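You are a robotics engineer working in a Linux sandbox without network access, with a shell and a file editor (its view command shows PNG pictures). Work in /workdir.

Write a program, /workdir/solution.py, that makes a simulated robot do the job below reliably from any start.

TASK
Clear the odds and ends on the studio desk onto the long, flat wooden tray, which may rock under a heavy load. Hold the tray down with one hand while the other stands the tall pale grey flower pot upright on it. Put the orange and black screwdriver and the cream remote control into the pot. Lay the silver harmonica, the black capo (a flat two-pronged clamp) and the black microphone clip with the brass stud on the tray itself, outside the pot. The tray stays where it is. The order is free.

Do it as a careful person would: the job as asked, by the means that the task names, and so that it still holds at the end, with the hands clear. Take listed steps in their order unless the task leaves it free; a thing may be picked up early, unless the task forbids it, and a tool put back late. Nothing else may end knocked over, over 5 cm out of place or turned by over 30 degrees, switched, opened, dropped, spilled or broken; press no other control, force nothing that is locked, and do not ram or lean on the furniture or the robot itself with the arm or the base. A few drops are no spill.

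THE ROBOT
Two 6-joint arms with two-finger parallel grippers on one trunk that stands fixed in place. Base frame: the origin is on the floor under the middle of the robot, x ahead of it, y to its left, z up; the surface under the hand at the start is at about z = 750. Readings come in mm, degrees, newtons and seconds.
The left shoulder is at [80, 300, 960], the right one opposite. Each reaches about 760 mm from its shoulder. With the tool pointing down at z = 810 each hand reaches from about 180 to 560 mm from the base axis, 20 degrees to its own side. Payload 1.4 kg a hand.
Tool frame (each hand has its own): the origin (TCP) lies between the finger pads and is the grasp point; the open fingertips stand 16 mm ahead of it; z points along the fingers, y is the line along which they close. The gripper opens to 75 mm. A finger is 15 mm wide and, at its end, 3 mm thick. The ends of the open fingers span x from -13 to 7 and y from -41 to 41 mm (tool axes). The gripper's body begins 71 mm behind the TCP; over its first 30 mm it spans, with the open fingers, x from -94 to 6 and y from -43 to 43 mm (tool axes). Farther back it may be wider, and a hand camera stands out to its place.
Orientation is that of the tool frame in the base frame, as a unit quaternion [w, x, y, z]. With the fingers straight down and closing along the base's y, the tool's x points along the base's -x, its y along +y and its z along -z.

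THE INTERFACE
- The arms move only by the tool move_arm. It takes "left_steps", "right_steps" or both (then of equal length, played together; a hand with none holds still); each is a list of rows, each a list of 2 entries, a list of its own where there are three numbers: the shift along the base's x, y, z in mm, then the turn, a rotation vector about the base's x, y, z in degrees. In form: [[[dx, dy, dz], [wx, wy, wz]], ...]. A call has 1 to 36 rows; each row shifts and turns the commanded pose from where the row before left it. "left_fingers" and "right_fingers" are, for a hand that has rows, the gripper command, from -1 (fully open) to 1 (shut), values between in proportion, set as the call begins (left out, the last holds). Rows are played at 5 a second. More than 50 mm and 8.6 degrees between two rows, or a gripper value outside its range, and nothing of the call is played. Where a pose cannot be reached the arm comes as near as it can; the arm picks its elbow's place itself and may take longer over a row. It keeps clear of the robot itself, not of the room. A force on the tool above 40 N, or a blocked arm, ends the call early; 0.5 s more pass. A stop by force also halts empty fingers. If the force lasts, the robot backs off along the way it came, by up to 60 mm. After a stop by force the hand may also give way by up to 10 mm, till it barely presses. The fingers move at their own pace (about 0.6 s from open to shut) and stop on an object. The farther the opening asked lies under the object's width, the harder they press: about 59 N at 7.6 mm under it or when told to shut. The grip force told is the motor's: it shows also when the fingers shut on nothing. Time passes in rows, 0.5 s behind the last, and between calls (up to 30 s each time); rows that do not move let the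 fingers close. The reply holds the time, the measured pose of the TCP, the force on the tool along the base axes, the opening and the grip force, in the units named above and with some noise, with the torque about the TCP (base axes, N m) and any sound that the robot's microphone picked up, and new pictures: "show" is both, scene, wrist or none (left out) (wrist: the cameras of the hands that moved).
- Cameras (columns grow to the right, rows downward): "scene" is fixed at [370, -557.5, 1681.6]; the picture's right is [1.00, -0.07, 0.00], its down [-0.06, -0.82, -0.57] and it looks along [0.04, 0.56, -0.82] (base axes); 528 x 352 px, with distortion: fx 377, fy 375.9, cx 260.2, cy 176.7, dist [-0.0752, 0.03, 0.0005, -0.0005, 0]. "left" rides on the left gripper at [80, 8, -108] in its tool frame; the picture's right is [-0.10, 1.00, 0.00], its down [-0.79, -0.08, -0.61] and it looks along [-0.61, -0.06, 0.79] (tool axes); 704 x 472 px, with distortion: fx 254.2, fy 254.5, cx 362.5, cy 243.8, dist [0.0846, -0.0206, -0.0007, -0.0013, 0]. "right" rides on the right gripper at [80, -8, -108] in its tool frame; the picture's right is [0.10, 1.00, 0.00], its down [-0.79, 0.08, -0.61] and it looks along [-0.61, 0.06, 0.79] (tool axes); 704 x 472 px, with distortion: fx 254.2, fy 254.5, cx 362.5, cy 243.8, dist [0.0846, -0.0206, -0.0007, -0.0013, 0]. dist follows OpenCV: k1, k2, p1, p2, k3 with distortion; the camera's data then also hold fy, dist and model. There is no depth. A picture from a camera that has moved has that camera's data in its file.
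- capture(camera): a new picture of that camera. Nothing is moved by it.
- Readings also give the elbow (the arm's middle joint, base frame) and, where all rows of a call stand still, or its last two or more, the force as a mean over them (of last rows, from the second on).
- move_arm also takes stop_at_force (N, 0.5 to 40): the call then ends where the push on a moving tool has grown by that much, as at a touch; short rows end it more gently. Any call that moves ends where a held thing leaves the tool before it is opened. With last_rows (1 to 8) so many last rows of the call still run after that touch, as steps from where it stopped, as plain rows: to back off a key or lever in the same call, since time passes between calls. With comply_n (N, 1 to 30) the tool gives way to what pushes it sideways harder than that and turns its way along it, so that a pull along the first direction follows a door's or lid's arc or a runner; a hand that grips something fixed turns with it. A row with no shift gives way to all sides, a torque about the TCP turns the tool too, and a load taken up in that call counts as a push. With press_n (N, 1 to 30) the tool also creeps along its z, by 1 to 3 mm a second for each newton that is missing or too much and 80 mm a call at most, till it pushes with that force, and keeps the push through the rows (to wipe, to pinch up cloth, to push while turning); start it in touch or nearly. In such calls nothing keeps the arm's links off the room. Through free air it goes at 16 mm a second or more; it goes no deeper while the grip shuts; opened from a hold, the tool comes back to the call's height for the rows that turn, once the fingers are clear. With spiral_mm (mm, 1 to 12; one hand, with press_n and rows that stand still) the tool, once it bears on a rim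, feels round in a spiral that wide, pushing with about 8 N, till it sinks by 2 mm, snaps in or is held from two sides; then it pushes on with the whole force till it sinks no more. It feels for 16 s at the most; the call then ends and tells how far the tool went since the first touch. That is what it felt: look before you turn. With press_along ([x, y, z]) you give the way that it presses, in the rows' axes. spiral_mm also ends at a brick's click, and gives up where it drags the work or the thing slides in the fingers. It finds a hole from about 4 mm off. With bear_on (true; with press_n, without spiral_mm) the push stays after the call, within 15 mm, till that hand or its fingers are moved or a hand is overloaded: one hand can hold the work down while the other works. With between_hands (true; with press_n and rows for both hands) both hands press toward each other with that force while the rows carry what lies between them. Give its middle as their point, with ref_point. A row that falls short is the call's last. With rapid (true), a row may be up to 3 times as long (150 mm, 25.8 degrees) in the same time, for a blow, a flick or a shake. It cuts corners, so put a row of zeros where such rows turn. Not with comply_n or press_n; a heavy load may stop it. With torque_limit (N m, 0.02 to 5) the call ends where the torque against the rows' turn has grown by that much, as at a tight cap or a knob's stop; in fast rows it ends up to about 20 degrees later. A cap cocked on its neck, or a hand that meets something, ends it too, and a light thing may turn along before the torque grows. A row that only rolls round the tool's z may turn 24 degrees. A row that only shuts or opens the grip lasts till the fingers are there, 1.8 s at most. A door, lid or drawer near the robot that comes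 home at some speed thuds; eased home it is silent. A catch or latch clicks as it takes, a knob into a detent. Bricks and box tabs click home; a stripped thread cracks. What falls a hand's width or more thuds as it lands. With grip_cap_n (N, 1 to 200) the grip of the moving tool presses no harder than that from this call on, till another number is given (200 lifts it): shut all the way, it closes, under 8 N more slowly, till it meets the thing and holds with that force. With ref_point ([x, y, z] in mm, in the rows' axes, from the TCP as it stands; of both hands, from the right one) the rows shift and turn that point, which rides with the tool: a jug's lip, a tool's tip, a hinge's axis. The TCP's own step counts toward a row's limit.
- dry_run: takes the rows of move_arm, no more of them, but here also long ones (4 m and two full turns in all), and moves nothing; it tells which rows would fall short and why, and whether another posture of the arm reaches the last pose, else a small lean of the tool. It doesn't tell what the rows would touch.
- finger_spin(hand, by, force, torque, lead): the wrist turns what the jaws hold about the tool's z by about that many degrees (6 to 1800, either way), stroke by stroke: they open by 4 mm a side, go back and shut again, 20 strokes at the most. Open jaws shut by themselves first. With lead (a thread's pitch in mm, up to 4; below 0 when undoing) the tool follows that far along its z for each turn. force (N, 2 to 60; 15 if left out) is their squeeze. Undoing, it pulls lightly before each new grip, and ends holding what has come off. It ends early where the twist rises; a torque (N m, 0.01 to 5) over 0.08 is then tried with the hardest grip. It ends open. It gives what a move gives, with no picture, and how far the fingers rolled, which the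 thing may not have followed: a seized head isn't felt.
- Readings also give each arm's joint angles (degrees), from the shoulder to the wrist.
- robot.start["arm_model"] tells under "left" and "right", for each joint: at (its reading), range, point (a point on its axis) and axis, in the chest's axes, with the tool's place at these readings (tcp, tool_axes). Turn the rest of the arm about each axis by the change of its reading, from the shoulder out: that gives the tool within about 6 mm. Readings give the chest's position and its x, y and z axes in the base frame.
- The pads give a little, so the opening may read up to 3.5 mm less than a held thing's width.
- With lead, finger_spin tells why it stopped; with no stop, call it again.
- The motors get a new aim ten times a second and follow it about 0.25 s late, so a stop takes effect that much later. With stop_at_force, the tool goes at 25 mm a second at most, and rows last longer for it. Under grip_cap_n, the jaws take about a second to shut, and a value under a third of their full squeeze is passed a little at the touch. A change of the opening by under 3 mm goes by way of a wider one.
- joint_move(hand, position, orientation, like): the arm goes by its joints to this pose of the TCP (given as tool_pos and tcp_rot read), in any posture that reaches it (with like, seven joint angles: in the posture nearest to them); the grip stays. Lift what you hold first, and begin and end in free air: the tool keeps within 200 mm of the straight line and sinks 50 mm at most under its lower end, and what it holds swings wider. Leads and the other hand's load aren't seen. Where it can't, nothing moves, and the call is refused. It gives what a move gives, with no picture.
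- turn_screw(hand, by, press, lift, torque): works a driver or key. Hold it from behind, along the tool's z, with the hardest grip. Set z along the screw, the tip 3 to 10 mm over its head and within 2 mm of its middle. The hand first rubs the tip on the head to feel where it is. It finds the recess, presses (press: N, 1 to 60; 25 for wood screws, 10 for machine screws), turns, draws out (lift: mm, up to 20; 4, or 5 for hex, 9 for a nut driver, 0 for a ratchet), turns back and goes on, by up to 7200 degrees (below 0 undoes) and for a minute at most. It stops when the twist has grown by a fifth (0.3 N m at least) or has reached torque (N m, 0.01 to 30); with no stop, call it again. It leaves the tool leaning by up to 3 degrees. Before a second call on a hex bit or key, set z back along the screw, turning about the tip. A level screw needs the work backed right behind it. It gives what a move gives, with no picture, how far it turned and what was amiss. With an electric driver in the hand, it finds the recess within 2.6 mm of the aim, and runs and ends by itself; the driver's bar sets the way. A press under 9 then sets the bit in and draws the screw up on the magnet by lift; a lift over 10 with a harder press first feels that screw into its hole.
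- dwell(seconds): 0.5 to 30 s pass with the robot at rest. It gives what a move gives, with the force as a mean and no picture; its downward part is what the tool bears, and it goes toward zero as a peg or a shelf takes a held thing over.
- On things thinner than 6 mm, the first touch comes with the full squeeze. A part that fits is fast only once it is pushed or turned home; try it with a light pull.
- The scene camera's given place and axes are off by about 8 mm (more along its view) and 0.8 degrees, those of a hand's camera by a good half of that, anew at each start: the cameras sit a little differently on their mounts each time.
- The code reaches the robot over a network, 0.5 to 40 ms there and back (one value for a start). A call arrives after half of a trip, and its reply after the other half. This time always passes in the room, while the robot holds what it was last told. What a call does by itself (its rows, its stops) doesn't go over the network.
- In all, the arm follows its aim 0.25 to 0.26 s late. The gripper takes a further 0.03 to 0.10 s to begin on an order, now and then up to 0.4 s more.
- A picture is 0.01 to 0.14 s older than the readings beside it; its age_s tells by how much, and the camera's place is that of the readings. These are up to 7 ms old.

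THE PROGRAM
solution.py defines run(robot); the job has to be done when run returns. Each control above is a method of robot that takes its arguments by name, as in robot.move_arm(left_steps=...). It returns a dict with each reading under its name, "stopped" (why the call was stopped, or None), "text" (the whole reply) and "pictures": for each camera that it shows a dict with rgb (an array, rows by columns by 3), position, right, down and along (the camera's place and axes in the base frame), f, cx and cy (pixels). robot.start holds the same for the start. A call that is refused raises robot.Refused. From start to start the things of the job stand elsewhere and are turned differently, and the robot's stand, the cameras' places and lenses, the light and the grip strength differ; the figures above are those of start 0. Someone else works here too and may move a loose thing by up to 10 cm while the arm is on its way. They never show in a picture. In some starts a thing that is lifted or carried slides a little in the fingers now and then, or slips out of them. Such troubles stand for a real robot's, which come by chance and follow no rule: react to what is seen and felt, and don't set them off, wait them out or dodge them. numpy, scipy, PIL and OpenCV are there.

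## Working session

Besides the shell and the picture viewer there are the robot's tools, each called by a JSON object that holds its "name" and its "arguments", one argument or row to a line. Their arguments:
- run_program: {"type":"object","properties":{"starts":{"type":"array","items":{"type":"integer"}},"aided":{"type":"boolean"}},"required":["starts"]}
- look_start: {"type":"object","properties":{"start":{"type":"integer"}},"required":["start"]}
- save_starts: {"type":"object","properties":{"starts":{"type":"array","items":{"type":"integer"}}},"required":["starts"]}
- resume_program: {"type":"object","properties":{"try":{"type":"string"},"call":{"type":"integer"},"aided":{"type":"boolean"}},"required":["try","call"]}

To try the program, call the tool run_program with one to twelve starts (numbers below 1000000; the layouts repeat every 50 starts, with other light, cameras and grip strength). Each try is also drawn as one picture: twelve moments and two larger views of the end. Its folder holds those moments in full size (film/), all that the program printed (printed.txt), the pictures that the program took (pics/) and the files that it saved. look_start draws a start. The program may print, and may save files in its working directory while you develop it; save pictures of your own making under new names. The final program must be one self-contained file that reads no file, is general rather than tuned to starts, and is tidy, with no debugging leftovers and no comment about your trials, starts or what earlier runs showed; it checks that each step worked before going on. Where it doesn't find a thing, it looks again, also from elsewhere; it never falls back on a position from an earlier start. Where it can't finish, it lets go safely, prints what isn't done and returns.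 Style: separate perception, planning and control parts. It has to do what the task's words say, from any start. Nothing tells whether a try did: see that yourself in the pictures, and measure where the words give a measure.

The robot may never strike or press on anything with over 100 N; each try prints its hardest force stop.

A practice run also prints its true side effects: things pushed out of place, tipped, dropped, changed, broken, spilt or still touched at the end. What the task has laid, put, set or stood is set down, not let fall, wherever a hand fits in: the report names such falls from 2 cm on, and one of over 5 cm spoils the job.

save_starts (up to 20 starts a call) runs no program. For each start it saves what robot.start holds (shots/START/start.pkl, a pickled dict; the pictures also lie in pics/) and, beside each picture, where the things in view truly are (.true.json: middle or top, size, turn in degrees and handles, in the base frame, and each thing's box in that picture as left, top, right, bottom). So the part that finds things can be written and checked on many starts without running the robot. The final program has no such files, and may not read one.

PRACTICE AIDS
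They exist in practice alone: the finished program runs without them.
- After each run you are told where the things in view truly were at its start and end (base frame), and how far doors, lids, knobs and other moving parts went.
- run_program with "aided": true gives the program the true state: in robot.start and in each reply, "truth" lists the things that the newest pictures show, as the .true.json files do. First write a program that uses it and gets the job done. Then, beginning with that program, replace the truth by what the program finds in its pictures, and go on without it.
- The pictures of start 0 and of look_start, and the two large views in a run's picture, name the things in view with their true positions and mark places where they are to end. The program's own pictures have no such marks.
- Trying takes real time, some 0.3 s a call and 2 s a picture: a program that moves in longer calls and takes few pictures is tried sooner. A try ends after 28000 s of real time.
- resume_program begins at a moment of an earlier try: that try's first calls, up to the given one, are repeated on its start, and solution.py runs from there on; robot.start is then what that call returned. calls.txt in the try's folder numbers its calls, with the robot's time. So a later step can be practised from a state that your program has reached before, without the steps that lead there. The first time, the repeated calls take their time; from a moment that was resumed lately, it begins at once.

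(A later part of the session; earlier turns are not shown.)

```bash
cd /workdir && cat src/c_perception.py
```

```text
# =============================================================================
# Perception
# =============================================================================

# Lightness, warmth and redness, counted from the desk's: middle and spread.
COLOURS = {"desk": ((-0.05, 0.0, 0.005), (0.32, 0.08, 0.03)),
           "tray": ((0.36, -0.255, 0.07), (0.16, 0.05, 0.025)),
           "black": ((-1.15, -0.3, 0.12), (0.42, 0.22, 0.06)),
           "orange": ((-0.1, 0.5, 0.16), (0.35, 0.2, 0.06)),
           "brass": ((-0.2, 0.4, -0.28), (0.4, 0.3, 0.1)),
           "cream": ((0.35, -0.47, 0.085), (0.22, 0.06, 0.025)),
           "silver": ((-0.15, -0.44, 0.11), (0.5, 0.11, 0.03)),
           "pale": ((0.1, -0.42, 0.115), (0.3, 0.15, 0.03))}
WOODS = ("desk", "tray")
ANY_COLOUR = 2.0
DEEPEST_SHADOW = 0.9
LEAST_MATCH = 0.45


def desk_tones(view):
    pixels = view.project(Grid(*WORK_AREA, 5).points(DESK_Z))
    return sample(view.tone, pixels)[sample(view.clear, pixels) > 0.99]


class Palette:
    """Tells colours apart whatever a camera's cast and a picture's exposure are, with the desk as the measure."""

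    def __init__(self, views):
        self.desk = {}
        for hand in HANDS:
            tones = np.vstack([desk_tones(v) for v in views if v.hand == hand])
            tones = tones[tones[:, 0] > np.median(tones[:, 0]) - 0.2]
            self.desk[hand] = np.median(tones[abs(tones[:, 1] - np.percentile(tones[:, 1], 80)) < 0.1], 0)

    def label(self, view):
        """Gives the view, for each colour, how sure each pixel is to have it rather than that of the wood."""
        desk = self.desk[view.hand].copy()
        tones = desk_tones(view)
        tones = tones[(abs(tones - desk) < (0.7, 0.08, 0.08)).all(1)]
        if len(tones) > 50:
            desk[0] = np.median(tones[:, 0])
        odds = {}
        for colour, (middle, spread) in COLOURS.items():
            off = (view.tone - np.float32(desk + middle)) / np.float32(spread)
            odds[colour] = (1 + (off * off).sum(2) / 5) ** -4 / np.float32(np.prod(spread))
        light = view.tone[..., 0]
        for colour in WOODS:
            odds[colour] *= np.clip((light - np.float32(desk[0] - DEEPEST_SHADOW)) / 0.4, 0, 1) ** 3
        pale = odds.pop("pale")
        wood, everything = odds["desk"] + odds["tray"], sum(odds.values()) + ANY_COLOUR
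        view.colours = {colour: own / (everything if colour in WOODS else own + wood + ANY_COLOUR)
                        for colour, own in odds.items()}
        view.colours["wood"] = wood / everything
        roughness = cv2.GaussianBlur(abs(light - cv2.GaussianBlur(light, (0, 0), 3)), (0, 0), 3)
        view.colours["pale"] = pale / (pale + odds["desk"] + odds["black"] + ANY_COLOUR) / (1 + (roughness / 0.04) ** 4)
        return view


def sharpness(view, points):
    """How finely, and how squarely from above, a view shows level places."""
    offsets = view.camera.p - points
    return 1e5 * np.maximum(offsets[..., 2], 0) ** 2 / (offsets * offsets).sum(-1) ** 2


def paint(image, corners, value):
    """Fills the convex hull of (column, row) corners."""
    cv2.fillConvexPoly(image, cv2.convexHull(np.rint(corners * 16).astype(np.int32)), value, cv2.LINE_8, 4)


def surroundings(covered, cell):
    """The band round a covered area."""
    distance = cv2.distanceTransform(np.uint8(~covered), cv2.DIST_L2, 3) * cell
    return (distance > 2.5) & (distance < 9)


def footprint(shape, pose, grid, eye=None):
    """Number (from 1) of the part that covers each cell, seen from an eye or else from high above."""
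    eye = pose.p + 1e5 * UP if eye is None else eye
    parts = [pose.apply(points) for _, points in shape.parts]
    labels = np.zeros(grid.shape, np.uint8)
    for i in np.argsort([-np.linalg.norm(points.mean(0) - eye) for points in parts]):
        paint(labels, ((cast(parts[i], eye, pose.p[2])[:, :2] - grid.low) / grid.cell)[:, ::-1], int(i) + 1)
    return labels


def silhouette(view, shape, pose):
    """Mask of the pixels that a thing covers in a view, and a few more."""
    mask = np.zeros(view.clear.shape, np.uint8)
    for _, points in shape.parts:
        inside = np.vstack([points, (points + points.mean(0)) / 2])
        pixels = view.project(pose.apply(inside))
        if (pixels[:, 0] > -900).sum() > 2:
            paint(mask, pixels[pixels[:, 0] > -900], 1)
    return cv2.dilate(mask, np.ones((7, 7), np.uint8))


def cast(points, eye, z):
    """Where the lines from an eye through points meet a level."""
    return eye + (points - eye) * (z - eye[2]) / np.minimum(points[:, 2:] - eye[2], -5)


def plan_view(masks, grid, z, colours):
    """Maps of colours on a level, from the masked pixels of all views together, and how well each cell was seen."""
    points = grid.points(z)
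    sums, seen = {colour: np.zeros(grid.shape, np.float32) for colour in colours}, np.full(grid.shape, 1e-3)
    for view, mask in masks.items():
        pixels = view.project(points)
        weight = sample(mask, pixels) * sharpness(view, points) ** 2
        seen += weight
        for colour in colours:
            sums[colour] += weight * sample(view.colours[colour], pixels)
    return {colour: np.float32(total / seen) for colour, total in sums.items()}, seen


def likely_poses(shape, views, grid, allowed, count, around="wood"):
    """The best places (x, y, yaw) for a shape's footprint on the colour maps."""
    names = np.array([""] + [colour for colour, _ in shape.parts])
    maps, _ = plan_view({v: v.clear for v in views}, grid, DESK_Z + shape.height / 2, {around, *names[1:]})
    for colour, values in maps.items():
        values[~allowed] = 0.7 if colour == around else 0.2
    half = np.ceil((shape.radius + 10) / grid.cell) * grid.cell
    patch = Grid((-half, -half), (half + 1, half + 1), grid.cell)
    best, yaws = np.zeros(grid.shape), np.zeros(grid.shape)
    for yaw in np.arange(-180, 180, min(12, 300 / shape.radius)):
        painted = names[footprint(shape, flat_pose(0, 0, 0, yaw), patch)]
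        masks = {colour: np.float32(painted == colour) for colour in set(names[1:])}
        inside = (sum(cv2.filter2D(maps[colour], -1, mask / mask.sum() ** 0.5) for colour, mask in masks.items())
                  / sum(mask.sum() ** 0.5 for mask in masks.values()))
        band = np.float32(surroundings(painted != "", grid.cell))
        score = inside * cv2.filter2D(maps[around], -1, band / band.sum()) * allowed
        yaws[score > best], best = yaw, np.maximum(best, score)
    peaks = np.argwhere((best == ndimage.maximum_filter(best, int(40 / grid.cell))) & (best > 0.15))
    peaks = sorted(map(tuple, peaks), key=lambda cell: -best[cell])[:count]
    return [(*grid.xy[cell], yaws[cell]) for cell in peaks]


def climb(score, start, steps, rounds):
    """Pattern search for the highest score; the steps are halved from round to round."""
    best, top = np.array(start, float), score(np.array(start, float))
    for size in 0.5 ** np.arange(rounds):
        for _ in range(6):
            before = top
            for step in np.vstack([np.diag(steps), -np.diag(steps)]) * size:
                value = score(best + step)
                if value > top:
                    best, top = best + step, value
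            if top == before:
                break
    return best, top


class Patch:
    """What one view shows round a thing's place, laid out on the surface under it."""

    def __init__(self, view, shape, pose):
        self.shape, self.eye = shape, view.camera.p
        outline = cast(pose.apply(shape.points), self.eye, pose.p[2])[:, :2]
        self.grid = Grid(outline.min(0) - 20, outline.max(0) + 20, 0.6)
        pixels = view.project(self.grid.points(pose.p[2]))
        self.weight = sample(view.of_desk, pixels) * np.float32(sharpness(view, pose.p))
        names = ["wood"] + [colour for colour, _ in shape.parts]
        colours = list(dict.fromkeys(names))
        self.colour_of_part = np.array([colours.index(name) for name in names])
        self.maps = np.array([self.weight * sample(view.colours[colour], pixels) for colour in colours])

    def painted(self, pose):
        return self.colour_of_part[footprint(self.shape, pose, self.grid, self.eye)]

    def agreement(self, pose):
        return np.take_along_axis(self.maps, self.painted(pose)[None], 0).sum()

    def tally(self, pose):
        """Agreeing and seen area of the band round the thing, and of each of its colours."""
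        labels = self.painted(pose)
        areas = [surroundings(labels > 0, self.grid.cell)] + [labels == n for n in range(1, len(self.maps))]
        return np.array([[agreeing[area].sum(), self.weight[area].sum()] for agreeing, area in zip(self.maps, areas)])


def visibility(view, shape, pose):
    return sample(view.of_desk, view.project(pose.apply(shape.points))).mean()


def fit_thing(shape, pose, views):
    """The pose near a guess at which a lying thing best fits the views, and how well it does (0 to 1)."""
    worth = {v: visibility(v, shape, pose) ** 2 * sharpness(v, pose.p) for v in views}
    patches = [Patch(v, shape, pose) for v in sorted(views, key=worth.get)[-4:]
               if worth[v] > max(0.04, 0.15 * max(worth.values()))]
    if not patches:
        return pose, 0.0

    def posed(x):
        return flat_pose(x[0], x[1], pose.p[2], x[2])

    best, _ = climb(lambda x: sum(patch.agreement(posed(x)) for patch in patches),
                    (*pose.p[:2], pose.yaw), (3, 3, 240 / shape.radius), 4)
    agreeing, seen = (sum(patch.tally(posed(best)) for patch in patches) + (0, 1e-6)).T
    shown = min(1.0, 2 * max(visibility(v, shape, posed(best)) for v in views))
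    return posed(best), shown * agreeing[0] / seen[0] * np.average(agreeing[1:] / seen[1:], weights=seen[1:] ** 0.5)


def pot_paleness(views, feet):
    """How much of a pot's body, standing at each of these places, the views show smooth and pale."""
    body = feet[:, None] + np.vstack([ring(radius - 18, z, 5) for radius, z in ((62, 30), (67, 90), (71, 150))])
    total, seen = np.zeros(len(feet)), np.full(len(feet), 3.0)
    for view in views:
        pixels = view.project(body)
        clear = sample(view.clear, pixels)
        total, seen = total + (clear * sample(view.colours["pale"], pixels)).sum(1), seen + clear.sum(1)
    return total / seen


def pot_contrast(views, feet):
    """How clearly the views show the rim and the sides of a pot standing at each of these places."""
    total, seen = np.zeros(len(feet)), np.full(len(feet), 15.0)
    levels = np.linspace(25, 175, 12)
    radii = np.interp(levels, POT_LEVELS, POT_RADII)
    rim = np.array([ring(POT_RADII[-1] + off, POT_HEIGHT, 24) for off in (2.5, -2.5, 2.5 - POT_WALL, -2.5 - POT_WALL)])
    for view in views:
        dx, dy, dz = (view.camera.p - feet).T
        aside = np.arccos(np.minimum((POT_RADII[-1] + 0.07 * (dz - POT_HEIGHT)) / np.hypot(dx, dy), 1))
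        pairs = [np.broadcast_to(np.hstack([rim[:2], rim[2:]]), (len(feet), 2, 48, 3))]
        for bearing in (np.arctan2(dy, dx) + aside, np.arctan2(dy, dx) - aside):
            outward = np.c_[np.cos(bearing), np.sin(bearing), 0 * bearing][:, None, None]
            pairs.append(outward * (radii + [[2.5], [-2.5]])[..., None] + levels[:, None] * UP)
        pixels = view.project(feet[:, None, None] + np.concatenate(pairs, 2))
        tones, clear = sample(view.tone, pixels), sample(view.clear, pixels).min(1)
        step = np.linalg.norm((tones[:, 0] - tones[:, 1]) * (1, 2, 2), axis=2)
        total, seen = total + (clear * step / (step + 0.15)).sum(1), seen + clear.sum(1)
    return total / seen


def fit_pot(feet, views):
    """The pot's pose near the best of these places, and how well it fits (0 to 1)."""
    paleness = pot_paleness(views, feet)
    palest = np.argsort(paleness)[-2500:]
    foot = feet[palest[(paleness[palest] * pot_contrast(views, feet[palest]) ** 2).argmax()]]
    best, contrast = climb(lambda x: pot_contrast(views, x[None])[0] - 3e-4 * (x[2] - foot[2]) ** 2, foot, (3, 3, 2), 3)
    return Pose(best), min(1.0, (contrast / 0.65) ** 2) * pot_paleness(views, best[None])[0]


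def find_tray(views):
    grid = Grid(*WORK_AREA, 3)
    for x, y, yaw in likely_poses(TRAY, views, grid, np.ones(grid.shape, bool), 1, around="desk"):
        return flat_pose(x, y, DESK_Z, yaw % 180 - 180)
    raise Trouble("the tray is not to be seen")


def find_front_edge(views, tray):
    """The desk's front edge as a pose on it, with x pointing onto the desk."""
    grid = Grid(tray.p[:2] - (190, 450), tray.p[:2] + (-40, 450), 1.5)
    desk = plan_view({v: v.clear for v in views}, grid, DESK_Z, ["desk"])[0]["desk"]
    line = block([-3, 3], np.arange(-440, 440, 4), [0]).reshape(2, -1, 3)

    def contrast(edge):
        off, on = grid.lookup(desk, edge.apply(line)).mean(1)
        return on - off

    return max((flat_pose(tray.p[0] - back, tray.p[1], DESK_Z, yaw)
                for back, yaw in lattice(np.arange(60, 160, 1.5), np.arange(-4, 4.1, 0.2))), key=contrast)


def signed_distance(mask, cell):
    """Distance to a masked area, below zero inside it."""
    outside, inside = (cv2.distanceTransform(np.uint8(m), cv2.DIST_L2, 5) for m in (~mask, mask))
    return (outside - inside + np.where(mask, 0.5, -0.5)) * cell


class Scene:
    """What is known of the desk: the tray, where the things are, and the gear that is in the way."""

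    def __init__(self, calibration, views):
        self.calibration, self.survey, self.close_ups = calibration, views, []
        calibration.fit_mounts(views)
        calibration.adjust(views)
        self.palette = Palette(views)
        for view in views:
            self.palette.label(view)
            view.features = None
        self.tray = calibration.adjust(views, find_tray(views))
        self.front_edge = find_front_edge(views, self.tray)
        self.grid = Grid(*WORK_AREA, 2)
        self.poses = {}
        for shape in (POT, SCREWDRIVER, REMOTE, HARMONICA, CAPO, CLIP):
            self.find(shape, views)
        self.map_gear(views)

    def level_at(self, xy):
        on_tray = (abs(self.tray.local([*xy, DESK_Z])[:2]) < BED_HIGH).all()
        return DESK_Z + TRAY_BED * on_tray

    def on_desk(self, points):
        return self.front_edge.local(points)[..., 0] > 2

    def on_tray(self, shape):
        """Whether all that a thing rests on is over the tray."""
        if shape not in self.poses:
            return False
        points = self.tray.local(self.poses[shape].apply(ring(POT_RADII[0] - 5, 0) if shape is POT else shape.points))
        return ((points[:, :2] > (BED_LOW if shape is POT else -BED_HIGH)) & (points[:, :2] < BED_HIGH)).all()

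    def learn_from(self, view):
        """Makes the arms' models right for the posture in which a close view was taken."""
        self.close_ups = self.close_ups[-7:] + [view]
        self.calibration.adjust(self.survey + self.close_ups, self.tray, settled=True)

    def prepare(self, view):
        if view.colours is None:
            self.palette.label(view)
        rows, columns = view.clear.shape
        pixels = lattice(np.arange(1.5, rows, 4), np.arange(1.5, columns, 4))[:, ::-1]
        depth = self.front_edge.local(view.on_level(pixels, DESK_Z))[:, 0].reshape(len(range(2, rows, 4)), -1)
        view.of_desk = view.clear * (cv2.resize(depth, (columns, rows)) > 2)
        if POT in self.poses:
            view.of_desk *= 1 - silhouette(view, POT, self.poses[POT])

    def check(self, shape, views):
        """Whether the views show a thing about where it is thought to be; its pose is then brought up to date."""
        for view in views:
            self.prepare(view)
        known = self.poses[shape]
        if shape is POT:
            feet = Grid(known.p[:2] - 24, known.p[:2] + 25, 3).points(self.level_at(known.p[:2]))
            return self.accept(shape, *fit_pot(feet.reshape(-1, 3), views))
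        return self.accept(shape, *fit_thing(shape, known, views))

    def find(self, shape, views, area=WORK_AREA):
        """Whether the views show a thing anywhere in an area; its pose is then brought up to date."""
        self.poses.pop(shape, None)
        for view in views:
            self.prepare(view)
        grid = Grid(*area, 5 if shape is POT else 2)
        allowed = self.on_desk(grid.points(DESK_Z))
        if shape is POT:
            return self.accept(shape, *fit_pot(grid.points(DESK_Z + TRAY_BED / 2)[allowed], views))
        for other, pose in self.poses.items():
            allowed &= footprint(other, pose, grid) == 0
        fits = [fit_thing(shape, flat_pose(x, y, self.level_at((x, y)), yaw), views)
                for x, y, yaw in likely_poses(shape, views, grid, allowed, 4)]
        fits = [fit for fit in fits if grid.lookup(allowed, fit[0].p)]
        note("   fits", [(p.p[:2].round(), round(p.yaw), round(float(q), 2)) for p, q in fits])  #DBG
        return bool(fits) and self.accept(shape, *max(fits, key=lambda fit: fit[1]))

    def accept(self, shape, pose, match):
        seen(self, shape, pose, match)  #DBG
        if match > LEAST_MATCH:
            self.poses[shape] = pose
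        return match > LEAST_MATCH

    def map_gear(self, views):
        """Maps the distance to the gear and to the leads: all that is not bare desk, the tray or one of the things."""
        masks = {}
        for view in views:
            masks[view] = view.of_desk.copy()
            for shape, pose in self.poses.items():
                masks[view] *= 1 - silhouette(view, shape, pose)
        maps, seen = plan_view(masks, self.grid, DESK_Z + 2, ["desk", "tray"])
        by_tray = signed_distance(footprint(TRAY, self.tray, self.grid) > 0, self.grid.cell) < 8
        taken = maps["desk"] + np.where(by_tray, 1, 0.25) * maps["tray"] < 0.3
        taken = taken[tuple(ndimage.distance_transform_edt(seen < 0.02, return_distances=False, return_indices=True))]
        taken &= self.front_edge.local(self.grid.points(DESK_Z))[..., 0] > 8
        for shape, pose in self.poses.items():
            taken &= signed_distance(footprint(shape, pose, self.grid) > 0, self.grid.cell) > 3
        bulky = ndimage.binary_opening(taken, np.ones((5, 5)))
        pieces, _ = ndimage.label(taken, np.ones((3, 3)))
        self.gear_distance = signed_distance(bulky, self.grid.cell)
        self.lead_distance = signed_distance(taken & (np.bincount(pieces.ravel())[pieces] > 25), self.grid.cell)
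```

```bash
cd /workdir && cat src/d_planning.py src/e_control.py
```

```text
# =============================================================================
# Planning
# =============================================================================

HOVER = 55.0
TIP_MARGIN = 3.0
FINGERTIP = np.array([[7, 0, 15], [5.5, 0, 16.3], [-6.5, 0, 15], [-13, 0, 7]])
FINGERTIP_THICKNESS = 3.2
RESTS = {hand: tool_pose((280, 290 * SIDE[hand], 960)) for hand in HANDS}
# The boom microphone hangs over the desk's right end, above the hand cameras' sight (tray frame).
BOOM, BOOM_RADIUS = np.linspace((435, -39, 338), (615, -3, 338), 7), 35.0
# The gear is this high at its edge and at most; the screens at the back rise beyond that.
GEAR_EDGE, GEAR_TOP, LEAD_TOP, SCREENS_FROM = 22.0, 42.0, 3.0, 190.0


def polyline(corners, spacing):
    return np.vstack([np.linspace(a, b, int(np.linalg.norm(np.subtract(b, a)) / spacing) + 2)[:-1]
                      for a, b in zip(corners, corners[1:])] + [corners[-1:]])


def both_fingers(points, opening):
    points = points + [0, opening / 2, 0]
    return np.vstack([points, points * [1, -1, 1]])


def fingertips(opening):
    return both_fingers(np.vstack([FINGERTIP, FINGERTIP + [0, FINGERTIP_THICKNESS, 0]]), opening)


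def finger_edges(opening):
    pad = [(9, 0, -66), (7, 0, -12), *FINGERTIP, (-40, 0, -24), (-75, 0, -66)]
    back = [(8, 23, -54), (7, 7, -12), *(FINGERTIP + [0, FINGERTIP_THICKNESS, 0]), (-40, 5, -24), (-40, 23, -70)]
    return both_fingers(np.vstack([polyline(pad, 8), polyline(back, 8)]), opening)


def hand_balls(hand, opening, load=()):
    """Middles (tool frame) and radii of balls that cover the hand and its load, with a margin."""
    body = [polyline([(6, 43, z), (-94, 43, z), (-94, -43, z), (6, -43, z), (6, 43, z)], 16) for z in (-68, -101)]
    edges = np.vstack([finger_edges(opening)] + body)
    margins = TIP_MARGIN + 0.07 * np.maximum(np.hypot(edges[:, 0], edges[:, 2] - 16) - 16, 0)
    camera_and_motor = np.array([(80, 8 * SIDE[hand], -108, 26), (55, 0, -122, 18), (25, 0, -135, 18),
                                 (-44, 0, -120, 50), (-44, 0, -160, 50)])
    load = np.reshape(load, (-1, 3))
    return (np.vstack([edges, camera_and_motor[:, :3], load]),
            np.r_[margins, camera_and_motor[:, 3], np.full(len(load), 9.0)])


def arm_balls(arm, angles, hand_model):
    """The balls of a hand and its arm in the base frame, for many postures."""
    p, R, joints, _ = arm.chain.forward(angles)
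    links = np.concatenate([np.linspace(joints[:, 1], joints[:, 2], 4, axis=1)[:, 1:],
                            np.linspace(joints[:, 2], joints[:, 3], 8, axis=1)[:, 1:], joints[:, 4:5]], 1)
    points, radii = hand_model
    return (np.concatenate([p[:, None] + points @ R.transpose(0, 2, 1), links], 1),
            np.r_[radii, np.full(links.shape[1], 56.0)])


def distance_to(shape, pose, points):
    """A lower bound of the distance from points to a thing."""
    local = pose.local(points)
    radius, z = np.hypot(local[..., 0], local[..., 1]), local[..., 2]
    if shape is POT:
        wall = abs(radius - np.interp(z, POT_LEVELS, POT_RADII) + POT_WALL / 2) - POT_WALL / 2
        return np.where(z > POT_HEIGHT, np.hypot(np.maximum(wall, 0), z - POT_HEIGHT), wall)
    distance = np.maximum(radius - shape.radius, z - shape.height)
    near = distance < 60
    distance[near] = np.min([(local[near] @ faces[:, :3].T + faces[:, 3]).max(1) for faces in shape.faces], 0)
    return distance


class Room:
    """The free space for one arm, with the things at given poses and the other arm in a given posture."""

    def __init__(self, scene, poses, hand, other_angles):
        other = HANDS[hand == "left"]
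        self.scene, self.poses, self.hand, self.arm = scene, poses, hand, scene.calibration.arms[hand]
        coarse = np.array([(0, 0, -5), (-30, 0, -50), (-44, 0, -90), (-44, 0, -150), (70, 0, -110)]), [45, 65, 75, 55, 35]
        points, self.other_radii = arm_balls(scene.calibration.arms[other], other_angles, coarse)
        self.other_points = points[0]

    def slack(self, points, radii):
        """How far each set of balls keeps from everything; below zero if it cuts into something."""
        scene, height = self.scene, points[..., 2] - DESK_Z
        gear, on_tray = scene.grid.lookup(scene.gear_distance, points), scene.tray.local(points)
        top = np.minimum(GEAR_EDGE + 0.7 * np.maximum(-gear, 0), GEAR_TOP)
        off_tray = (abs(on_tray[..., :2]) - BED_HIGH).max(-1)
        distances = [np.maximum(gear, height - top),
                     np.maximum(scene.grid.lookup(scene.lead_distance, points), height - LEAD_TOP),
                     np.maximum(gear, 0.65 * (height - GEAR_TOP - 1.15 * (on_tray[..., 1] - SCREENS_FROM))),
                     np.maximum(np.maximum(off_tray, on_tray[..., 1] - BED_LOW[1]), height - TRAY_STRIP),
                     np.maximum(abs(off_tray + 2) - 2, height - TRAY_BED)]
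        distances += [distance_to(shape, pose, points) for shape, pose in self.poses.items()]
        centres = np.vstack([scene.tray.apply(BOOM), self.other_points])
        for centre, radius in zip(centres, np.r_[np.full(len(BOOM), BOOM_RADIUS), self.other_radii + 10]):
            if (abs(points[..., 1] - centre[1]) < radius + 70).any():
                distances.append(np.sqrt(((points - centre) ** 2).sum(-1)) - radius)
        sunk = height - TRAY_BED * (off_tray < 0) < radii - TIP_MARGIN - 0.5
        return np.where(sunk, -1.0, np.min(distances, 0) - radii).min(-1)

    def slack_in(self, angles, opening, load=()):
        model = hand_balls(self.hand, opening, load)
        return np.concatenate([self.slack(*arm_balls(self.arm, angles[i:i + 400], model))
                               for i in range(0, len(angles), 400)])

    def judge(self, strokes, opening):
        """A cost for each row of poses that the empty hand passes; infinite if one is out of reach or blocked."""
        costs = np.zeros(len(strokes))
        for poses in zip(*strokes):
            alive = np.flatnonzero(costs < np.inf)
            if not len(alive):
                break
            angles, reached = self.arm.postures([poses[i] for i in alive])
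            slack = np.full(len(alive), -1.0)
            if reached.any():
                slack[reached] = self.slack_in(angles[reached], opening)
            stretch = np.maximum(45 - angles[:, 2], 0) / 20
            costs[alive] = np.maximum(costs[alive], np.where(slack < 0, np.inf, stretch ** 2 + 3 * np.exp(-abs(slack) / 3)))
        return costs

    def route(self, start, goal, opening, load=()):
        """Poses along a free way between two poses, by a road map whose roads are tested as they are needed."""
        ends, _ = self.arm.chain.solve([start, goal], offsets=self.arm.errors[:6])
        between = [self.arm.chain.pose(q) for q in np.linspace(*ends, 4)]
        vias = [Pose(place.p + shift, facing.R) for place in between for facing in between
                for shift in lattice([0, -70], [0, 80 * SIDE[self.hand]], [0, 35, 90, 170])]
        angles, reached = self.arm.postures(vias)
        nodes = np.vstack([ends, angles[reached]])
        slack = self.slack_in(nodes, opening, load)
        keep = np.r_[True, True, slack[2:] > 10]
        nodes, slack = nodes[keep], np.minimum(slack[keep], 10)
        places = self.arm.chain.forward(nodes)[0]
        lengths = np.maximum(np.linalg.norm(places[:, None] - places, axis=2), 3 * abs(nodes[:, None] - nodes).max(2))
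        over_edge = np.maximum(20 - self.scene.front_edge.local(places)[:, 0], 0) * (len(load) > 0)
        costs = lengths + 20 + 3 * (over_edge + over_edge[:, None])

        def free(a, b):
            gone = np.linspace(0, lengths[a, b], int(lengths[a, b] / 10) + 3)
            wanted = np.minimum(np.minimum(slack[a] + 0.1 * gone, slack[b] + 0.1 * gone[::-1]) - 2, 6)
            return (self.slack_in(np.linspace(nodes[a], nodes[b], len(gone)), opening, load) >= wanted).all()

        tested = set()
        for _ in range(1500):
            after = dijkstra(costs, indices=1, return_predecessors=True)[1]
            if after[0] < 0:
                break
            roads = [(0, after[0])]
            while roads[-1][1] != 1:
                roads.append((roads[-1][1], after[roads[-1][1]]))
            blocked = [road for road in roads if road not in tested and not free(*road)]
            tested.update(roads)
            for a, b in blocked:
                costs[a, b] = costs[b, a] = 0
            if not blocked:
                steps = np.vstack([np.linspace(nodes[a], nodes[b], int(lengths[a, b] / 19) + 2)[1:] for a, b in roads])
                return [self.arm.chain.pose(q) for q in steps[:-1]] + [goal]
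        raise Trouble(f"there is no free way for the {self.hand} hand")


@dataclass(eq=False)
class Grasp:
    hand: str
    grip: Grip
    opening: float
    on_thing: Pose          # the tool in the thing's frame
    retreat: np.ndarray     # the direction that the hand comes from, in the thing's frame
    cost: float

    def pose(self, thing_pose, back=0.0):
        return thing_pose @ self.on_thing.shifted(back * self.retreat)

    @property
    def release_opening(self):
        return min(self.opening, self.grip.width + max(12, 36 - self.grip.width))


@dataclass(eq=False)
class Delivery:
    """The hand comes straight down from above to where it lets go."""
    release: Pose
    rise: float
    cost: float

    @property
    def above(self):
        return self.release.shifted(self.rise * UP)


def grasps_on(shape, hand):
    """All ways to pinch a thing that lies free."""
    grasps = []
    for grip in shape.grips:
        for opening, flip, roll, pitch in lattice(grip.openings, (-90, 90), range(-grip.most_roll, grip.most_roll + 1, 5),
                                                  (-55, -50, -45, -40, -30, -20, -10, 0, 10, 20, 30)):
            frame = turn((grip.across + flip) * UP) @ turn([roll, 0, 0])
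            R, retreat = frame @ turn([0, pitch, 0]) @ TOOL_DOWN, frame[:, 2]
            if shape in FOR_POT and (R[0, 0] * grip.at[0] > 0 or pitch < -10):
                continue    # its far end has to be on the camera's side to hang down into the pot
            tips = (fingertips(opening) - [0, 0, 10]) @ R.T
            reach = -(tips @ retreat).min()
            bite = min(grip.bite[1], reach + (grip.at[2] + tips[:, 2].min()) / retreat[2])
            pose = Pose(grip.at + (reach - bite) * retreat - 10 * R[:, 2], R)
            if bite >= grip.bite[0] and distance_to(shape, Pose(), pose.apply(finger_edges(opening))).min() > 1:
                cost = (grip.cost + (grip.openings[0] - opening) / 5 + (roll / 12) ** 2 + (pitch / 35) ** 2
                        + (grip.bite[1] - bite) / 4)
                grasps.append(Grasp(hand, grip, opening, pose, retreat, cost))
    return grasps


def ways_into_pot(shape, grasp):
    """Tool poses (pot frame, pointing along x) that hold a thing as deep in the pot as can be, with rise and cost."""
    load = grasp.on_thing.local(shape.points)
    points, radii = hand_balls(grasp.hand, grasp.release_opening, load)
    ways = []
    for lean, ahead in lattice(range(35, 81, 5), range(-20, 41, 10)):
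        R = tool_pose((0, 0, 0), lean_y=-lean).R
        end = min(load @ R.T, key=lambda point: point[2])
        gaps = np.arange(POT_HEIGHT - POT_FLOOR + 20, 0, -4)
        places = np.c_[0 * gaps + ahead, 0 * gaps, POT_FLOOR + gaps - end[2]]
        slack = np.minimum.accumulate((distance_to(POT, Pose(), places[:, None] + points @ R.T) - radii).min(1))
        off_middle = abs(ahead + end[0]) / 25
        costs = np.where(slack > 0, (gaps / 18) ** 2 + 3 * np.exp(-abs(slack) / 4) + off_middle ** 2, np.inf)
        best = costs.argmin()
        if gaps[best] < 70:
            ways.append((Pose(places[best], R), gaps[0] - gaps[best], costs[best]))
    return sorted(ways, key=lambda way: way[2])[:8]


def cheapest(options, extra_costs, count):
    """The best few options, each with its extra cost added."""
    priced = [replace(option, cost=option.cost + extra) for option, extra in zip(options, extra_costs) if extra < np.inf]
    return sorted(priced, key=lambda option: option.cost)[:count]


class Planner:
    """Chooses grasps, places and viewpoints."""

    def __init__(self, scene):
        self.scene = scene
        self.grasps_on, self.ways_into_pot = cache(grasps_on), cache(ways_into_pot)

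    def room(self, hand, poses=None, without=None, other_pose=None):
        other = HANDS[hand == "left"]
        angles, _ = self.scene.calibration.arms[other].postures([other_pose or RESTS[other]])
        poses = {shape: pose for shape, pose in (poses or self.scene.poses).items() if shape is not without}
        return Room(self.scene, poses, hand, angles)

    def grasps(self, shape, hand, poses):
        room, found = self.room(hand, poses, without=shape), []
        for opening in {opening for grip in shape.grips for opening in grip.openings}:
            grasps = [grasp for grasp in self.grasps_on(shape, hand) if grasp.opening == opening]
            strokes = [[grasp.pose(poses[shape], back) for back in (0, HOVER, 12)] for grasp in grasps]
            costs = room.judge(strokes, opening)
            found += [(grasp.cost + cost, grasp) for grasp, cost in zip(grasps, costs) if cost < np.inf]
        return found

    def transfer(self, shape, poses=None, pot_place=None, surcharge=lambda grasp: 0):
        """Cost, grasp and delivery of the best way to take a thing where it belongs, or None."""
        poses, best = poses or self.scene.poses, None
        grasps = [(cost + surcharge(grasp), grasp) for hand in HANDS for cost, grasp in self.grasps(shape, hand, poses)]
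        for tries, (cost, grasp) in enumerate(sorted(grasps, key=lambda priced: priced[0])[:30]):
            if best and (tries >= 5 or cost > best[0]):
                break
            for delivery in self.deliveries(shape, grasp, poses, pot_place)[:1]:
                if not best or cost + delivery.cost < best[0]:
                    best = cost + delivery.cost, grasp, delivery
        return best

    def deliveries(self, shape, grasp, poses, pot_place=None):
        room = self.room(grasp.hand, poses, without=shape)
        if shape in FOR_POT:
            options = [Delivery(flat_pose(*poses[POT].p, heading) @ pose, rise, cost + (heading / 150) ** 2)
                       for pose, rise, cost in self.ways_into_pot(shape, grasp) for heading in range(-120, 121, 15)]
        elif shape is POT:
            options = [Delivery(grasp.pose(flat_pose(*pot_place, yaw)), 30, (yaw / 30) ** 2) for yaw in range(-60, 61, 10)]
        else:
            options = [Delivery(grasp.pose(pose), HOVER - TRAY_BED, cost)
                       for cost, pose in self.places_on_tray(shape, poses[shape], room)]
        strokes = [[option.release, option.release.shifted(max(option.rise, HOVER) * UP)] for option in options]
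        return cheapest(options, room.judge(strokes, grasp.release_opening), 5)

    def places_on_tray(self, shape, now, room):
        """Free poses on the tray's bed with their costs: the things gather at its left end to leave room for the pot."""
        tray = self.scene.tray
        spots = lattice(range(-190, 191, 15), range(-20, 51, 14), range(-90, 91, 15))
        poses = [flat_pose(*tray.apply([x, y, TRAY_BED]), now.yaw + spin) for x, y, spin in spots]
        points = np.array([pose.apply(shape.points) for pose in poses])
        local = tray.local(points)[..., :2]
        border = np.minimum(local - BED_LOW, BED_HIGH - local).min((1, 2))
        apart = np.full(len(poses), 100.0)
        for other, pose in room.poses.items():
            if self.scene.level_at(pose.p[:2]) > DESK_Z:
                outline = ConvexHull(pose.apply(other.points)[:, :2]).equations
                beyond = (points[..., :2] @ outline[:, :2].T + outline[:, 2]).min(1).max(1)
                apart = np.minimum(apart, beyond)
        costs = ((local[..., 0].max(1) + 220) / 50 + (spots[:, 2] / 90) ** 2
                 + 3 * np.exp(-abs(border - 10) / 6) + 3 * np.exp(-abs(apart - 10) / 6))
        return [(costs[i], poses[i]) for i in np.argsort(costs) if min(border[i], apart[i]) > 10][:400]

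    def pot_place(self, waiting):
        """Where on the tray the pot leaves the best ways for the things that are still waiting."""
        best_cost, best = np.inf, None
        for along in (100, 135, 60, 20, -30, -80, -130):
            place = self.scene.tray.apply([along, (BED_LOW[1] + BED_HIGH[1]) / 2 + 2, TRAY_BED])
            others = [pose.apply(shape.points) for shape, pose in self.scene.poses.items() if shape is not POT]
            if any(np.hypot(*(points - place)[:, :2].T).min() < POT_RADII[1] + 12 for points in others):
                continue
            own = self.transfer(POT, pot_place=place)
            if own:
                plans = [own] + [self.transfer(shape, {**self.scene.poses, POT: Pose(place)}) for shape in waiting]
                cost = sum(plan[0] if plan else 100 for plan in plans)
                note("   pot place", along, [plan and round(plan[0], 1) for plan in plans])  #DBG
                if cost < best_cost:
                    best_cost, best = cost, place
            if best_cost < 6 * (1 + len(waiting)):
                break
        if best is None:
            raise Trouble("there is no way to take the pot to the tray")
        return best

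    def tray_hold(self, hand, carrier_pose, pot_place, opening):
        """A pose whose fingertips rest on the tray, well away from the pot's place and the hand that brings it."""
        room = self.room(hand, {**self.scene.poses, POT: Pose(pot_place)}, other_pose=carrier_pose)
        poses, costs = [], []
        for x, y, yaw, lean in lattice(range(-190, 191, 20), (-30, -5, 20, 45), (0, -45, 45), (0, -20)):
            pose = tool_pose(self.scene.tray.apply([x, y, TRAY_BED]), yaw)
            pose.R = pose.R @ turn([0, lean, 0])
            poses.append(pose.shifted(-(fingertips(opening) @ pose.R.T)[:, 2].min() * UP))
            costs.append(abs(yaw) / 90 + abs(lean) / 40 + abs(y) / 60 + (200 / np.linalg.norm(pose.p - pot_place + UP)) ** 2)
        costs += room.judge([[pose, pose.shifted(HOVER * UP)] for pose in poses], opening + 8)
        if costs.min() == np.inf:
            raise Trouble("there is no room to hold the tray down")
        return poses[costs.argmin()]

    def viewpoint(self, xy, hands=HANDS):
        """The hand and the pose for a good look down at a place, or None."""
        sight, found = unit(np.array([-0.3, 0, 1])), []
        for hand in hands:
            choices = lattice(range(-80, 81, 20), (-15, 0, 15), (10, 0, -15, -30), (230, 280, 330))
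            poses = [tool_pose((*xy, DESK_Z), *choice[:3]) @ Pose(-choice[3] * sight - nominal_mount(hand).p)
                     for choice in choices]
            costs = self.room(hand).judge([[pose, pose.shifted(-15 * UP)] for pose in poses], FULL_OPENING)
            for pose, choice, cost in zip(poses, choices, costs):
                line = np.linspace((*xy, DESK_Z), pose.apply(nominal_mount(hand).p), 12)[2:]
                hidden = POT in self.scene.poses and distance_to(POT, self.scene.poses[POT], line).min() < 25
                found.append((cost + 5 * hidden + 8 * (1 + pose.R[2] @ sight) + abs(choice[0]) / 100
                              + abs(choice[3] - 290) / 60 - SIDE[hand] * xy[1] / 300, hand, pose))
        cost, hand, pose = min(found, key=lambda option: option[0])
        return (hand, pose) if cost < np.inf else None

# =============================================================================
# Control: moving the arms
# =============================================================================


class Arms:
    """Moves the hands through true poses, making up for the joints' friction."""

    FRICTION_LAG = np.array([0.13, 0.55, 0.3, 0.27, 0.27, 0.27])
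    ROWS_PER_CALL = 34
    STILL = [[0, 0, 0], [0, 0, 0]]

    def __init__(self, robot, calibration):
        self.robot, self.calibration = robot, calibration
        self.reply = robot.start
        self.lead = {hand: np.zeros(6) for hand in HANDS}

    def angles(self, hand):
        return read_angles(self.reply, hand)

    def pose(self, hand):
        return self.calibration.arms[hand].true_pose(read_pose(self.reply, hand), self.angles(hand))

    def opening(self, hand):
        return self.reply[hand + "_width"]

    def view(self, hand):
        """The picture that came with the last move."""
        return self.calibration.view(self.reply, hand)

    def rows(self, hand, waypoints, step):
        """Rows through the waypoints, and by how much each joint is then led to overcome its friction."""
        arm = self.calibration.arms[hand]
        path = interpolate([read_pose(self.reply, hand)] + arm.readings_for(waypoints), step, min(6.5, step / 2))
        angles, _ = arm.chain.solve(np.array([t.p for t in path]), np.array([t.R for t in path]), 0)
        leads = [self.lead[hand]]
        for change in np.diff(angles, axis=0):
            leads.append(np.clip(leads[-1] + 12 * change, -self.FRICTION_LAG, self.FRICTION_LAG))
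        aims = [arm.chain.pose(q + lead) @ arm.chain.pose(q).inverse() @ pose
                for q, lead, pose in zip(angles, leads, path)]
        return ([[(b.p - a.p).tolist(), turn_vector(b.R @ a.R.T).tolist()] for a, b in zip(aims, aims[1:])],
                leads[-1])

    def play(self, rows, **options):
        """Plays rows for one hand or both; returns why they were stopped, if they were."""
        count = max(len(r) for r in rows.values())
        show = options.pop("show", "none")
        for first in range(0, count, self.ROWS_PER_CALL):
            last = min(count, first + self.ROWS_PER_CALL)
            rest = [self.STILL] * 2 if last == count and show != "none" else []
            steps = {hand + "_steps": (r + [self.STILL] * count)[first:last] + rest for hand, r in rows.items()}
            self.reply = self.robot.move_arm(**steps, **options, show=show if rest else "none")
            log(self, rows, options)  #DBG
            if self.reply["stopped"]:
                return self.reply["stopped"]
        return None

    def move_both(self, waypoints, step=35, **options):
        rows = {}
        for hand, poses in waypoints.items():
            rows[hand], self.lead[hand] = self.rows(hand, poses, step)
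        return self.play(rows, **options)

    def move(self, hand, waypoints, step=35, **options):
        return self.move_both({hand: waypoints}, step, **options)

    def settle(self, hand, pose, within=1.0):
        """Corrects what is left between the hand and a pose in free air."""
        for _ in range(3):
            if self.pose(hand).gap(pose)[0] > within:
                self.move(hand, [pose], 10)

    def set_opening(self, hand, opening, **options):
        self.play({hand: [self.STILL] * 5}, **{hand + "_fingers": 1 - 2 * opening / FULL_OPENING}, **options)
        return self.opening(hand)
```

```bash
cd /workdir && cat dev/lib.py dev/s1.py dev/w1.py dev/dbg.txt dev/exp1.txt tab.py
```

```text
import glob,pickle,sys,time
import numpy as np, cv2
np.set_printoptions(precision=2,suppress=True,linewidth=200)
sys.path.insert(0,'/workdir'); sys.path.insert(0,'/workdir/dev')
src=''.join(open(f).read() for f in sorted(glob.glob('/workdir/src/*.py')))
import os
if not os.path.exists('/workdir/dev/sol.py') or open('/workdir/dev/sol.py').read()!=src: open('/workdir/dev/sol.py','w').write(src)
from sol import *
import sol
from cam import mont
def drawbox(im,v,t,col=(0,255,0)):
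    P0=flat_pose(*t['centre'],t['yaw']);h=np.array(t['size'])/2
    for ax in range(3):
        for a in (-1,1):
            for b in (-1,1):
                P=np.zeros((40,3));P[:,ax]=np.linspace(-1,1,40);P[:,(ax+1)%3]=a;P[:,(ax+2)%3]=b
                uv=v.project(P0.apply(P*h)); uv=uv[uv[:,0]>-900]
                if len(uv)>1: cv2.polylines(im,[np.int32(uv*16)],False,col,1,cv2.LINE_AA,4)
def loadlog(run):
    D=pickle.load(open(glob.glob('/workdir/runs/'+run+'*')[0]+'/log.pkl','rb'))
    return D['log'] if isinstance(D,dict) else [r for t,r in D]
def truthof(run):
    import re,json
    s=int(re.search(r'start(\d+)',glob.glob('/workdir/runs/'+run+'*')[0]).group(1))%50; T={}
    for c in ['scene','left','right']:
        for t in json.load(open(f'/workdir/shots/{s}/pics/000_{c}.true.json'))['things']: T[t['name']]=t
    return T
def loadcal(run):
    return pickle.load(open(glob.glob('/workdir/runs/'+run+'*')[0]+'/cal.pkl','rb'))
def truepose(T,name,tray):
    t=T['keyboard tray'];M=tray@flat_pose(*t['centre'][:2],750,t['yaw']).inverse();t=T[name]
    return M@flat_pose(*t['centre'][:2],t['foot_top_z'][0],t['yaw'])
def orthoim(v,P,z,hx,hy,res=.25):
    g=Grid((-hx,-hy),(hx,hy),res); im=sample(v.rgb,v.project(P.apply(g.points(z)))).transpose(1,0,2)[::-1].copy()
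    im=np.uint8(255*(im/255.)**.7)
    for x in range(-100,101,10):
        for y in range(-100,101,10): cv2.circle(im,(int((x+hx)/res),int((hy-y)/res)),2 if x==0 or y==0 else 1,(0,255,0),-1)
    return im
TN={TRAY:'keyboard tray',POT:'flower pot',SCREWDRIVER:'cross screwdriver',REMOTE:'remote control',HARMONICA:'harmonica',CLIP:'microphone clip',CAPO:'capo'}
def tpose(T,sh,tray):
    return truepose(T,TN[sh],tray)@flat_pose(0,0,0,90*(sh is REMOTE))
sol.note=lambda *a:print(*a)
sol.seen=lambda sc,sh,P,q:None
def slim(sc):
    for v in sc.survey+sc.close_ups: v.colours=None
    return sc
from lib import *
for run in sys.argv[1:]:
    L=loadlog(run);T=truthof(run);t0=time.time()
    sol.seen=lambda sc,sh,P,q:print(' ',sh.name,P.p-tpose(T,sh,sc.tray).p,'%.0f q%.2f'%((P.yaw-tpose(T,sh,sc.tray).yaw+180)%360-180,q))
    sol.note=lambda *a:print([x[2] for x in a[1]],end='')
    cal=Calibration(L[0]);sc=Scene(cal,[cal.view(L[i],h) for i in range(7) for h in HANDS])
    print(run,time.time()-t0,sc.tray.local(sc.front_edge.p),sc.front_edge.yaw-sc.tray.yaw)
    im=np.uint8(np.dstack([sc.gear_distance<0,sc.lead_distance<0,sum(footprint(s,p,sc.grid)>0 for s,p in [*sc.poses.items(),(TRAY,sc.tray)])>0]))*200
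    im[~sc.on_desk(sc.grid.points(750))]+=40
    cv2.imwrite(f'/workdir/pics/map_{run}.png',im[...,::-1])
    pickle.dump(slim(sc),open(glob.glob('/workdir/runs/'+run+'*')[0]+'/scene.pkl','wb'))
from lib import *
import sys
L=pickle.load(open(glob.glob('/workdir/runs/'+sys.argv[1]+'*')[0]+'/log.pkl','rb'))['log']
ims=[]
for a in sys.argv[2:]:
    ims.append(np.array(L[int(a[:-1])]['pictures'][{'l':'left','r':'right','s':'scene'}[a[-1]]]['rgb'],np.uint8))
mont(ims,2 if len(ims)<=4 else 3,'a',1 if len(ims)<=4 else 0.8)

import pickle, time
np.set_printoptions(precision=1, suppress=True, linewidth=200)
LOG = []
NOTES = []
def note(*a):
    NOTES.append(" ".join(str(x) for x in a))
def log(arms, rows, options):
    L = arms.reply
    LOG.append(L)
    for h in rows:
        P = arms.pose(h)
        note(f"  #{len(LOG)} t{L['time_s']:.0f} {h[0]} n{len(rows[h])}", options or "", P.p, "z", P.R[:, 2].round(2).tolist(), "F", L.get(h + "_mean force") or L[h + "_ft_force"], "w", L[h + "_width"], L[h + "_grasp_force"], "pic" if L.get("pictures") else "", (L["stopped"] or "")[:110], *[f"{k}={v}" for k, v in L.items() if "sound" in k or "heard" in k])
def dump(robot, **extra):
    open("notes.txt", "w").write("\n".join(NOTES) + "\n")
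    pickle.dump(dict(log=[robot.start] + LOG, **extra), open("log.pkl", "wb"))

SURVEY=[((370,290,975),(0,0,0)),((440,300,985),(-50,-10,-10)),((530,270,990),(0,0,-25)),((520,130,990),(-25,-10,-25)),((470,140,990),(45,0,-15)),((390,130,985),(0,0,-8))]
def run(robot):
    cal=Calibration(robot.start); A=Arms(robot,cal)
    T={t['name']:t for t in robot.start['truth']}
    def upd():
        T.update({t['name']:t for t in A.reply.get('truth',[])})
    def go(h,P,step=35,**k):
        A.move(h,[P],step,**k); note('err',A.pose(h).p-P.p); upd()
    try:
        views=[A.view(h) for h in HANDS]
        for i in range(6):
            p,a=SURVEY[i];q,b=SURVEY[(0,5,4,3,2,1)[i]]
            A.move_both({'left':[tool_pose(p,*a)],'right':[tool_pose((q[0],-q[1],q[2]),-b[0],-b[1],b[2])]},show='wrist')
            views+=[A.view(h) for h in HANDS]
        note(cal.fit(views))
        c=np.array(T['keyboard tray']['centre']); pot=np.array(T['flower pot']['centre'])
        # pot: pinch the rim on its right side
        G=tool_pose((pot[0],pot[1]-70,915),0,0,-25)
        A.set_opening('right',40)
        go('right',G.shifted([0,0,70]),show='wrist')
        pot=np.array(T['flower pot']['centre']);G=tool_pose((pot[0],pot[1]-70,915),0,0,-25)
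        go('right',G.shifted([0,0,45]),10); A.settle('right',G.shifted([0,0,45]))
        go('right',G,10,show='wrist')
        H=tool_pose((c[0],c[1]+160,774),0,0,-10)
        go('left',H.shifted([0,0,40])); A.set_opening('left',30)
        go('left',H.shifted([0,0,10]),10)
        go('left',H.shifted([0,0,-10]),2,stop_at_force=5)
        A.play({'left':[A.STILL]*5},press_n=6,bear_on=True,press_along=[0,0,-1]); note(A.reply['text'])
        A.set_opening('right',0,show='wrist')
        go('right',G.shifted([0,0,45]),8,show='both'); note(T['flower pot'])
        G2=tool_pose((c[0]+12,c[1]-110-70,923),0,0,-25)
        go('right',G2.shifted([0,0,30]),15,show='both'); note(T['flower pot'])
        go('right',G2.shifted([0,0,12]),5)
        for k in range(3):
            go('right',G2.shifted([0,0,-5]),2,stop_at_force=6,show='both'); note(T['flower pot'],T['keyboard tray'])
        A.set_opening('right',40,show='both');upd(); note(T['flower pot'],A.reply['left_ft_force'])
        go('right',G2.shifted([0,0,70]),15)
        go('left',H.shifted([0,0,60]),15)
        # remote
        go('right',tool_pose((380,-310,980)))
        for k in range(2):
            r=T['remote control']; RP=flat_pose(*r['centre'],r['yaw'])
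            yaw=(r['yaw']+90)%180-90
            G=tool_pose(np.r_[(RP.p+turn(yaw*UP)@[0,38,0])[:2],767.5],yaw-90,0,0)
            A.set_opening('right',55)
            go('right',G.shifted([0,0,50]),show='both')
        go('right',G.shifted([0,0,20]),10);A.settle('right',G.shifted([0,0,20]))
        go('right',G,3,stop_at_force=6,show='wrist')
        A.set_opening('right',0,show='wrist')
        go('right',G.shifted([0,0,40]),10,show='both'); note(T['remote control'])
        pot=np.array(T['flower pot']['centre'])
        go('right',tool_pose((330,G.p[1],880),-90,0,0))
        go('right',tool_pose((340,-290,1000),0,0,0))
        go('right',tool_pose((pot[0]+38,pot[1],1000),0,0,-10),show='both')
        go('right',tool_pose((pot[0]+38,pot[1],935),0,0,-30),8,show='both'); note(T['remote control'])
        A.set_opening('right',50,show='both');upd(); note(T['remote control'],A.reply['text'])
        go('right',tool_pose((pot[0]+38,pot[1],1000),0,0,-10),show='both')
        go('right',tool_pose((pot[0]+70,pot[1],1020),0,0,0),show='both')
        go('right',tool_pose((360,-290,1000),0,0,0))
    finally:
        dump(robot,errors={h:(cal.arms[h].errors,cal.arms[h].finger_mount.p,cal.arms[h].finger_mount.R) for h in HANDS})
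import json,glob,sys,pickle
names=['keyboard tray','flower pot','cross screwdriver','remote control','harmonica','capo','microphone clip']
ss=sorted(int(p.split('/')[1]) for p in glob.glob('shots/*'))
def truth(s):
    T={}
    for c in ['scene','left','right']:
        for t in json.load(open(f'shots/{s}/pics/000_{c}.true.json'))['things']: T[t['name']]=t
    return T
if __name__=='__main__':
  for n in names:
    print(n)
    for s in ss:
        t=truth(s).get(n)
        print('  ',s,t and (t['centre'],t['size'],t['yaw'],t['tilt'],t['foot_top_z'],t.get('handles')))
  print(set(k for s in ss for k in truth(s)))
  for s in ss:
    d=pickle.load(open(f'shots/{s}/start.pkl','rb'))
    print(s,d['pictures']['scene']['position'],d['pictures']['scene']['along'],d['pictures']['scene']['f'],d['pictures']['left']['f'],d['left_tool_pos'],d['right_tool_pos'],d['chest position'])
```

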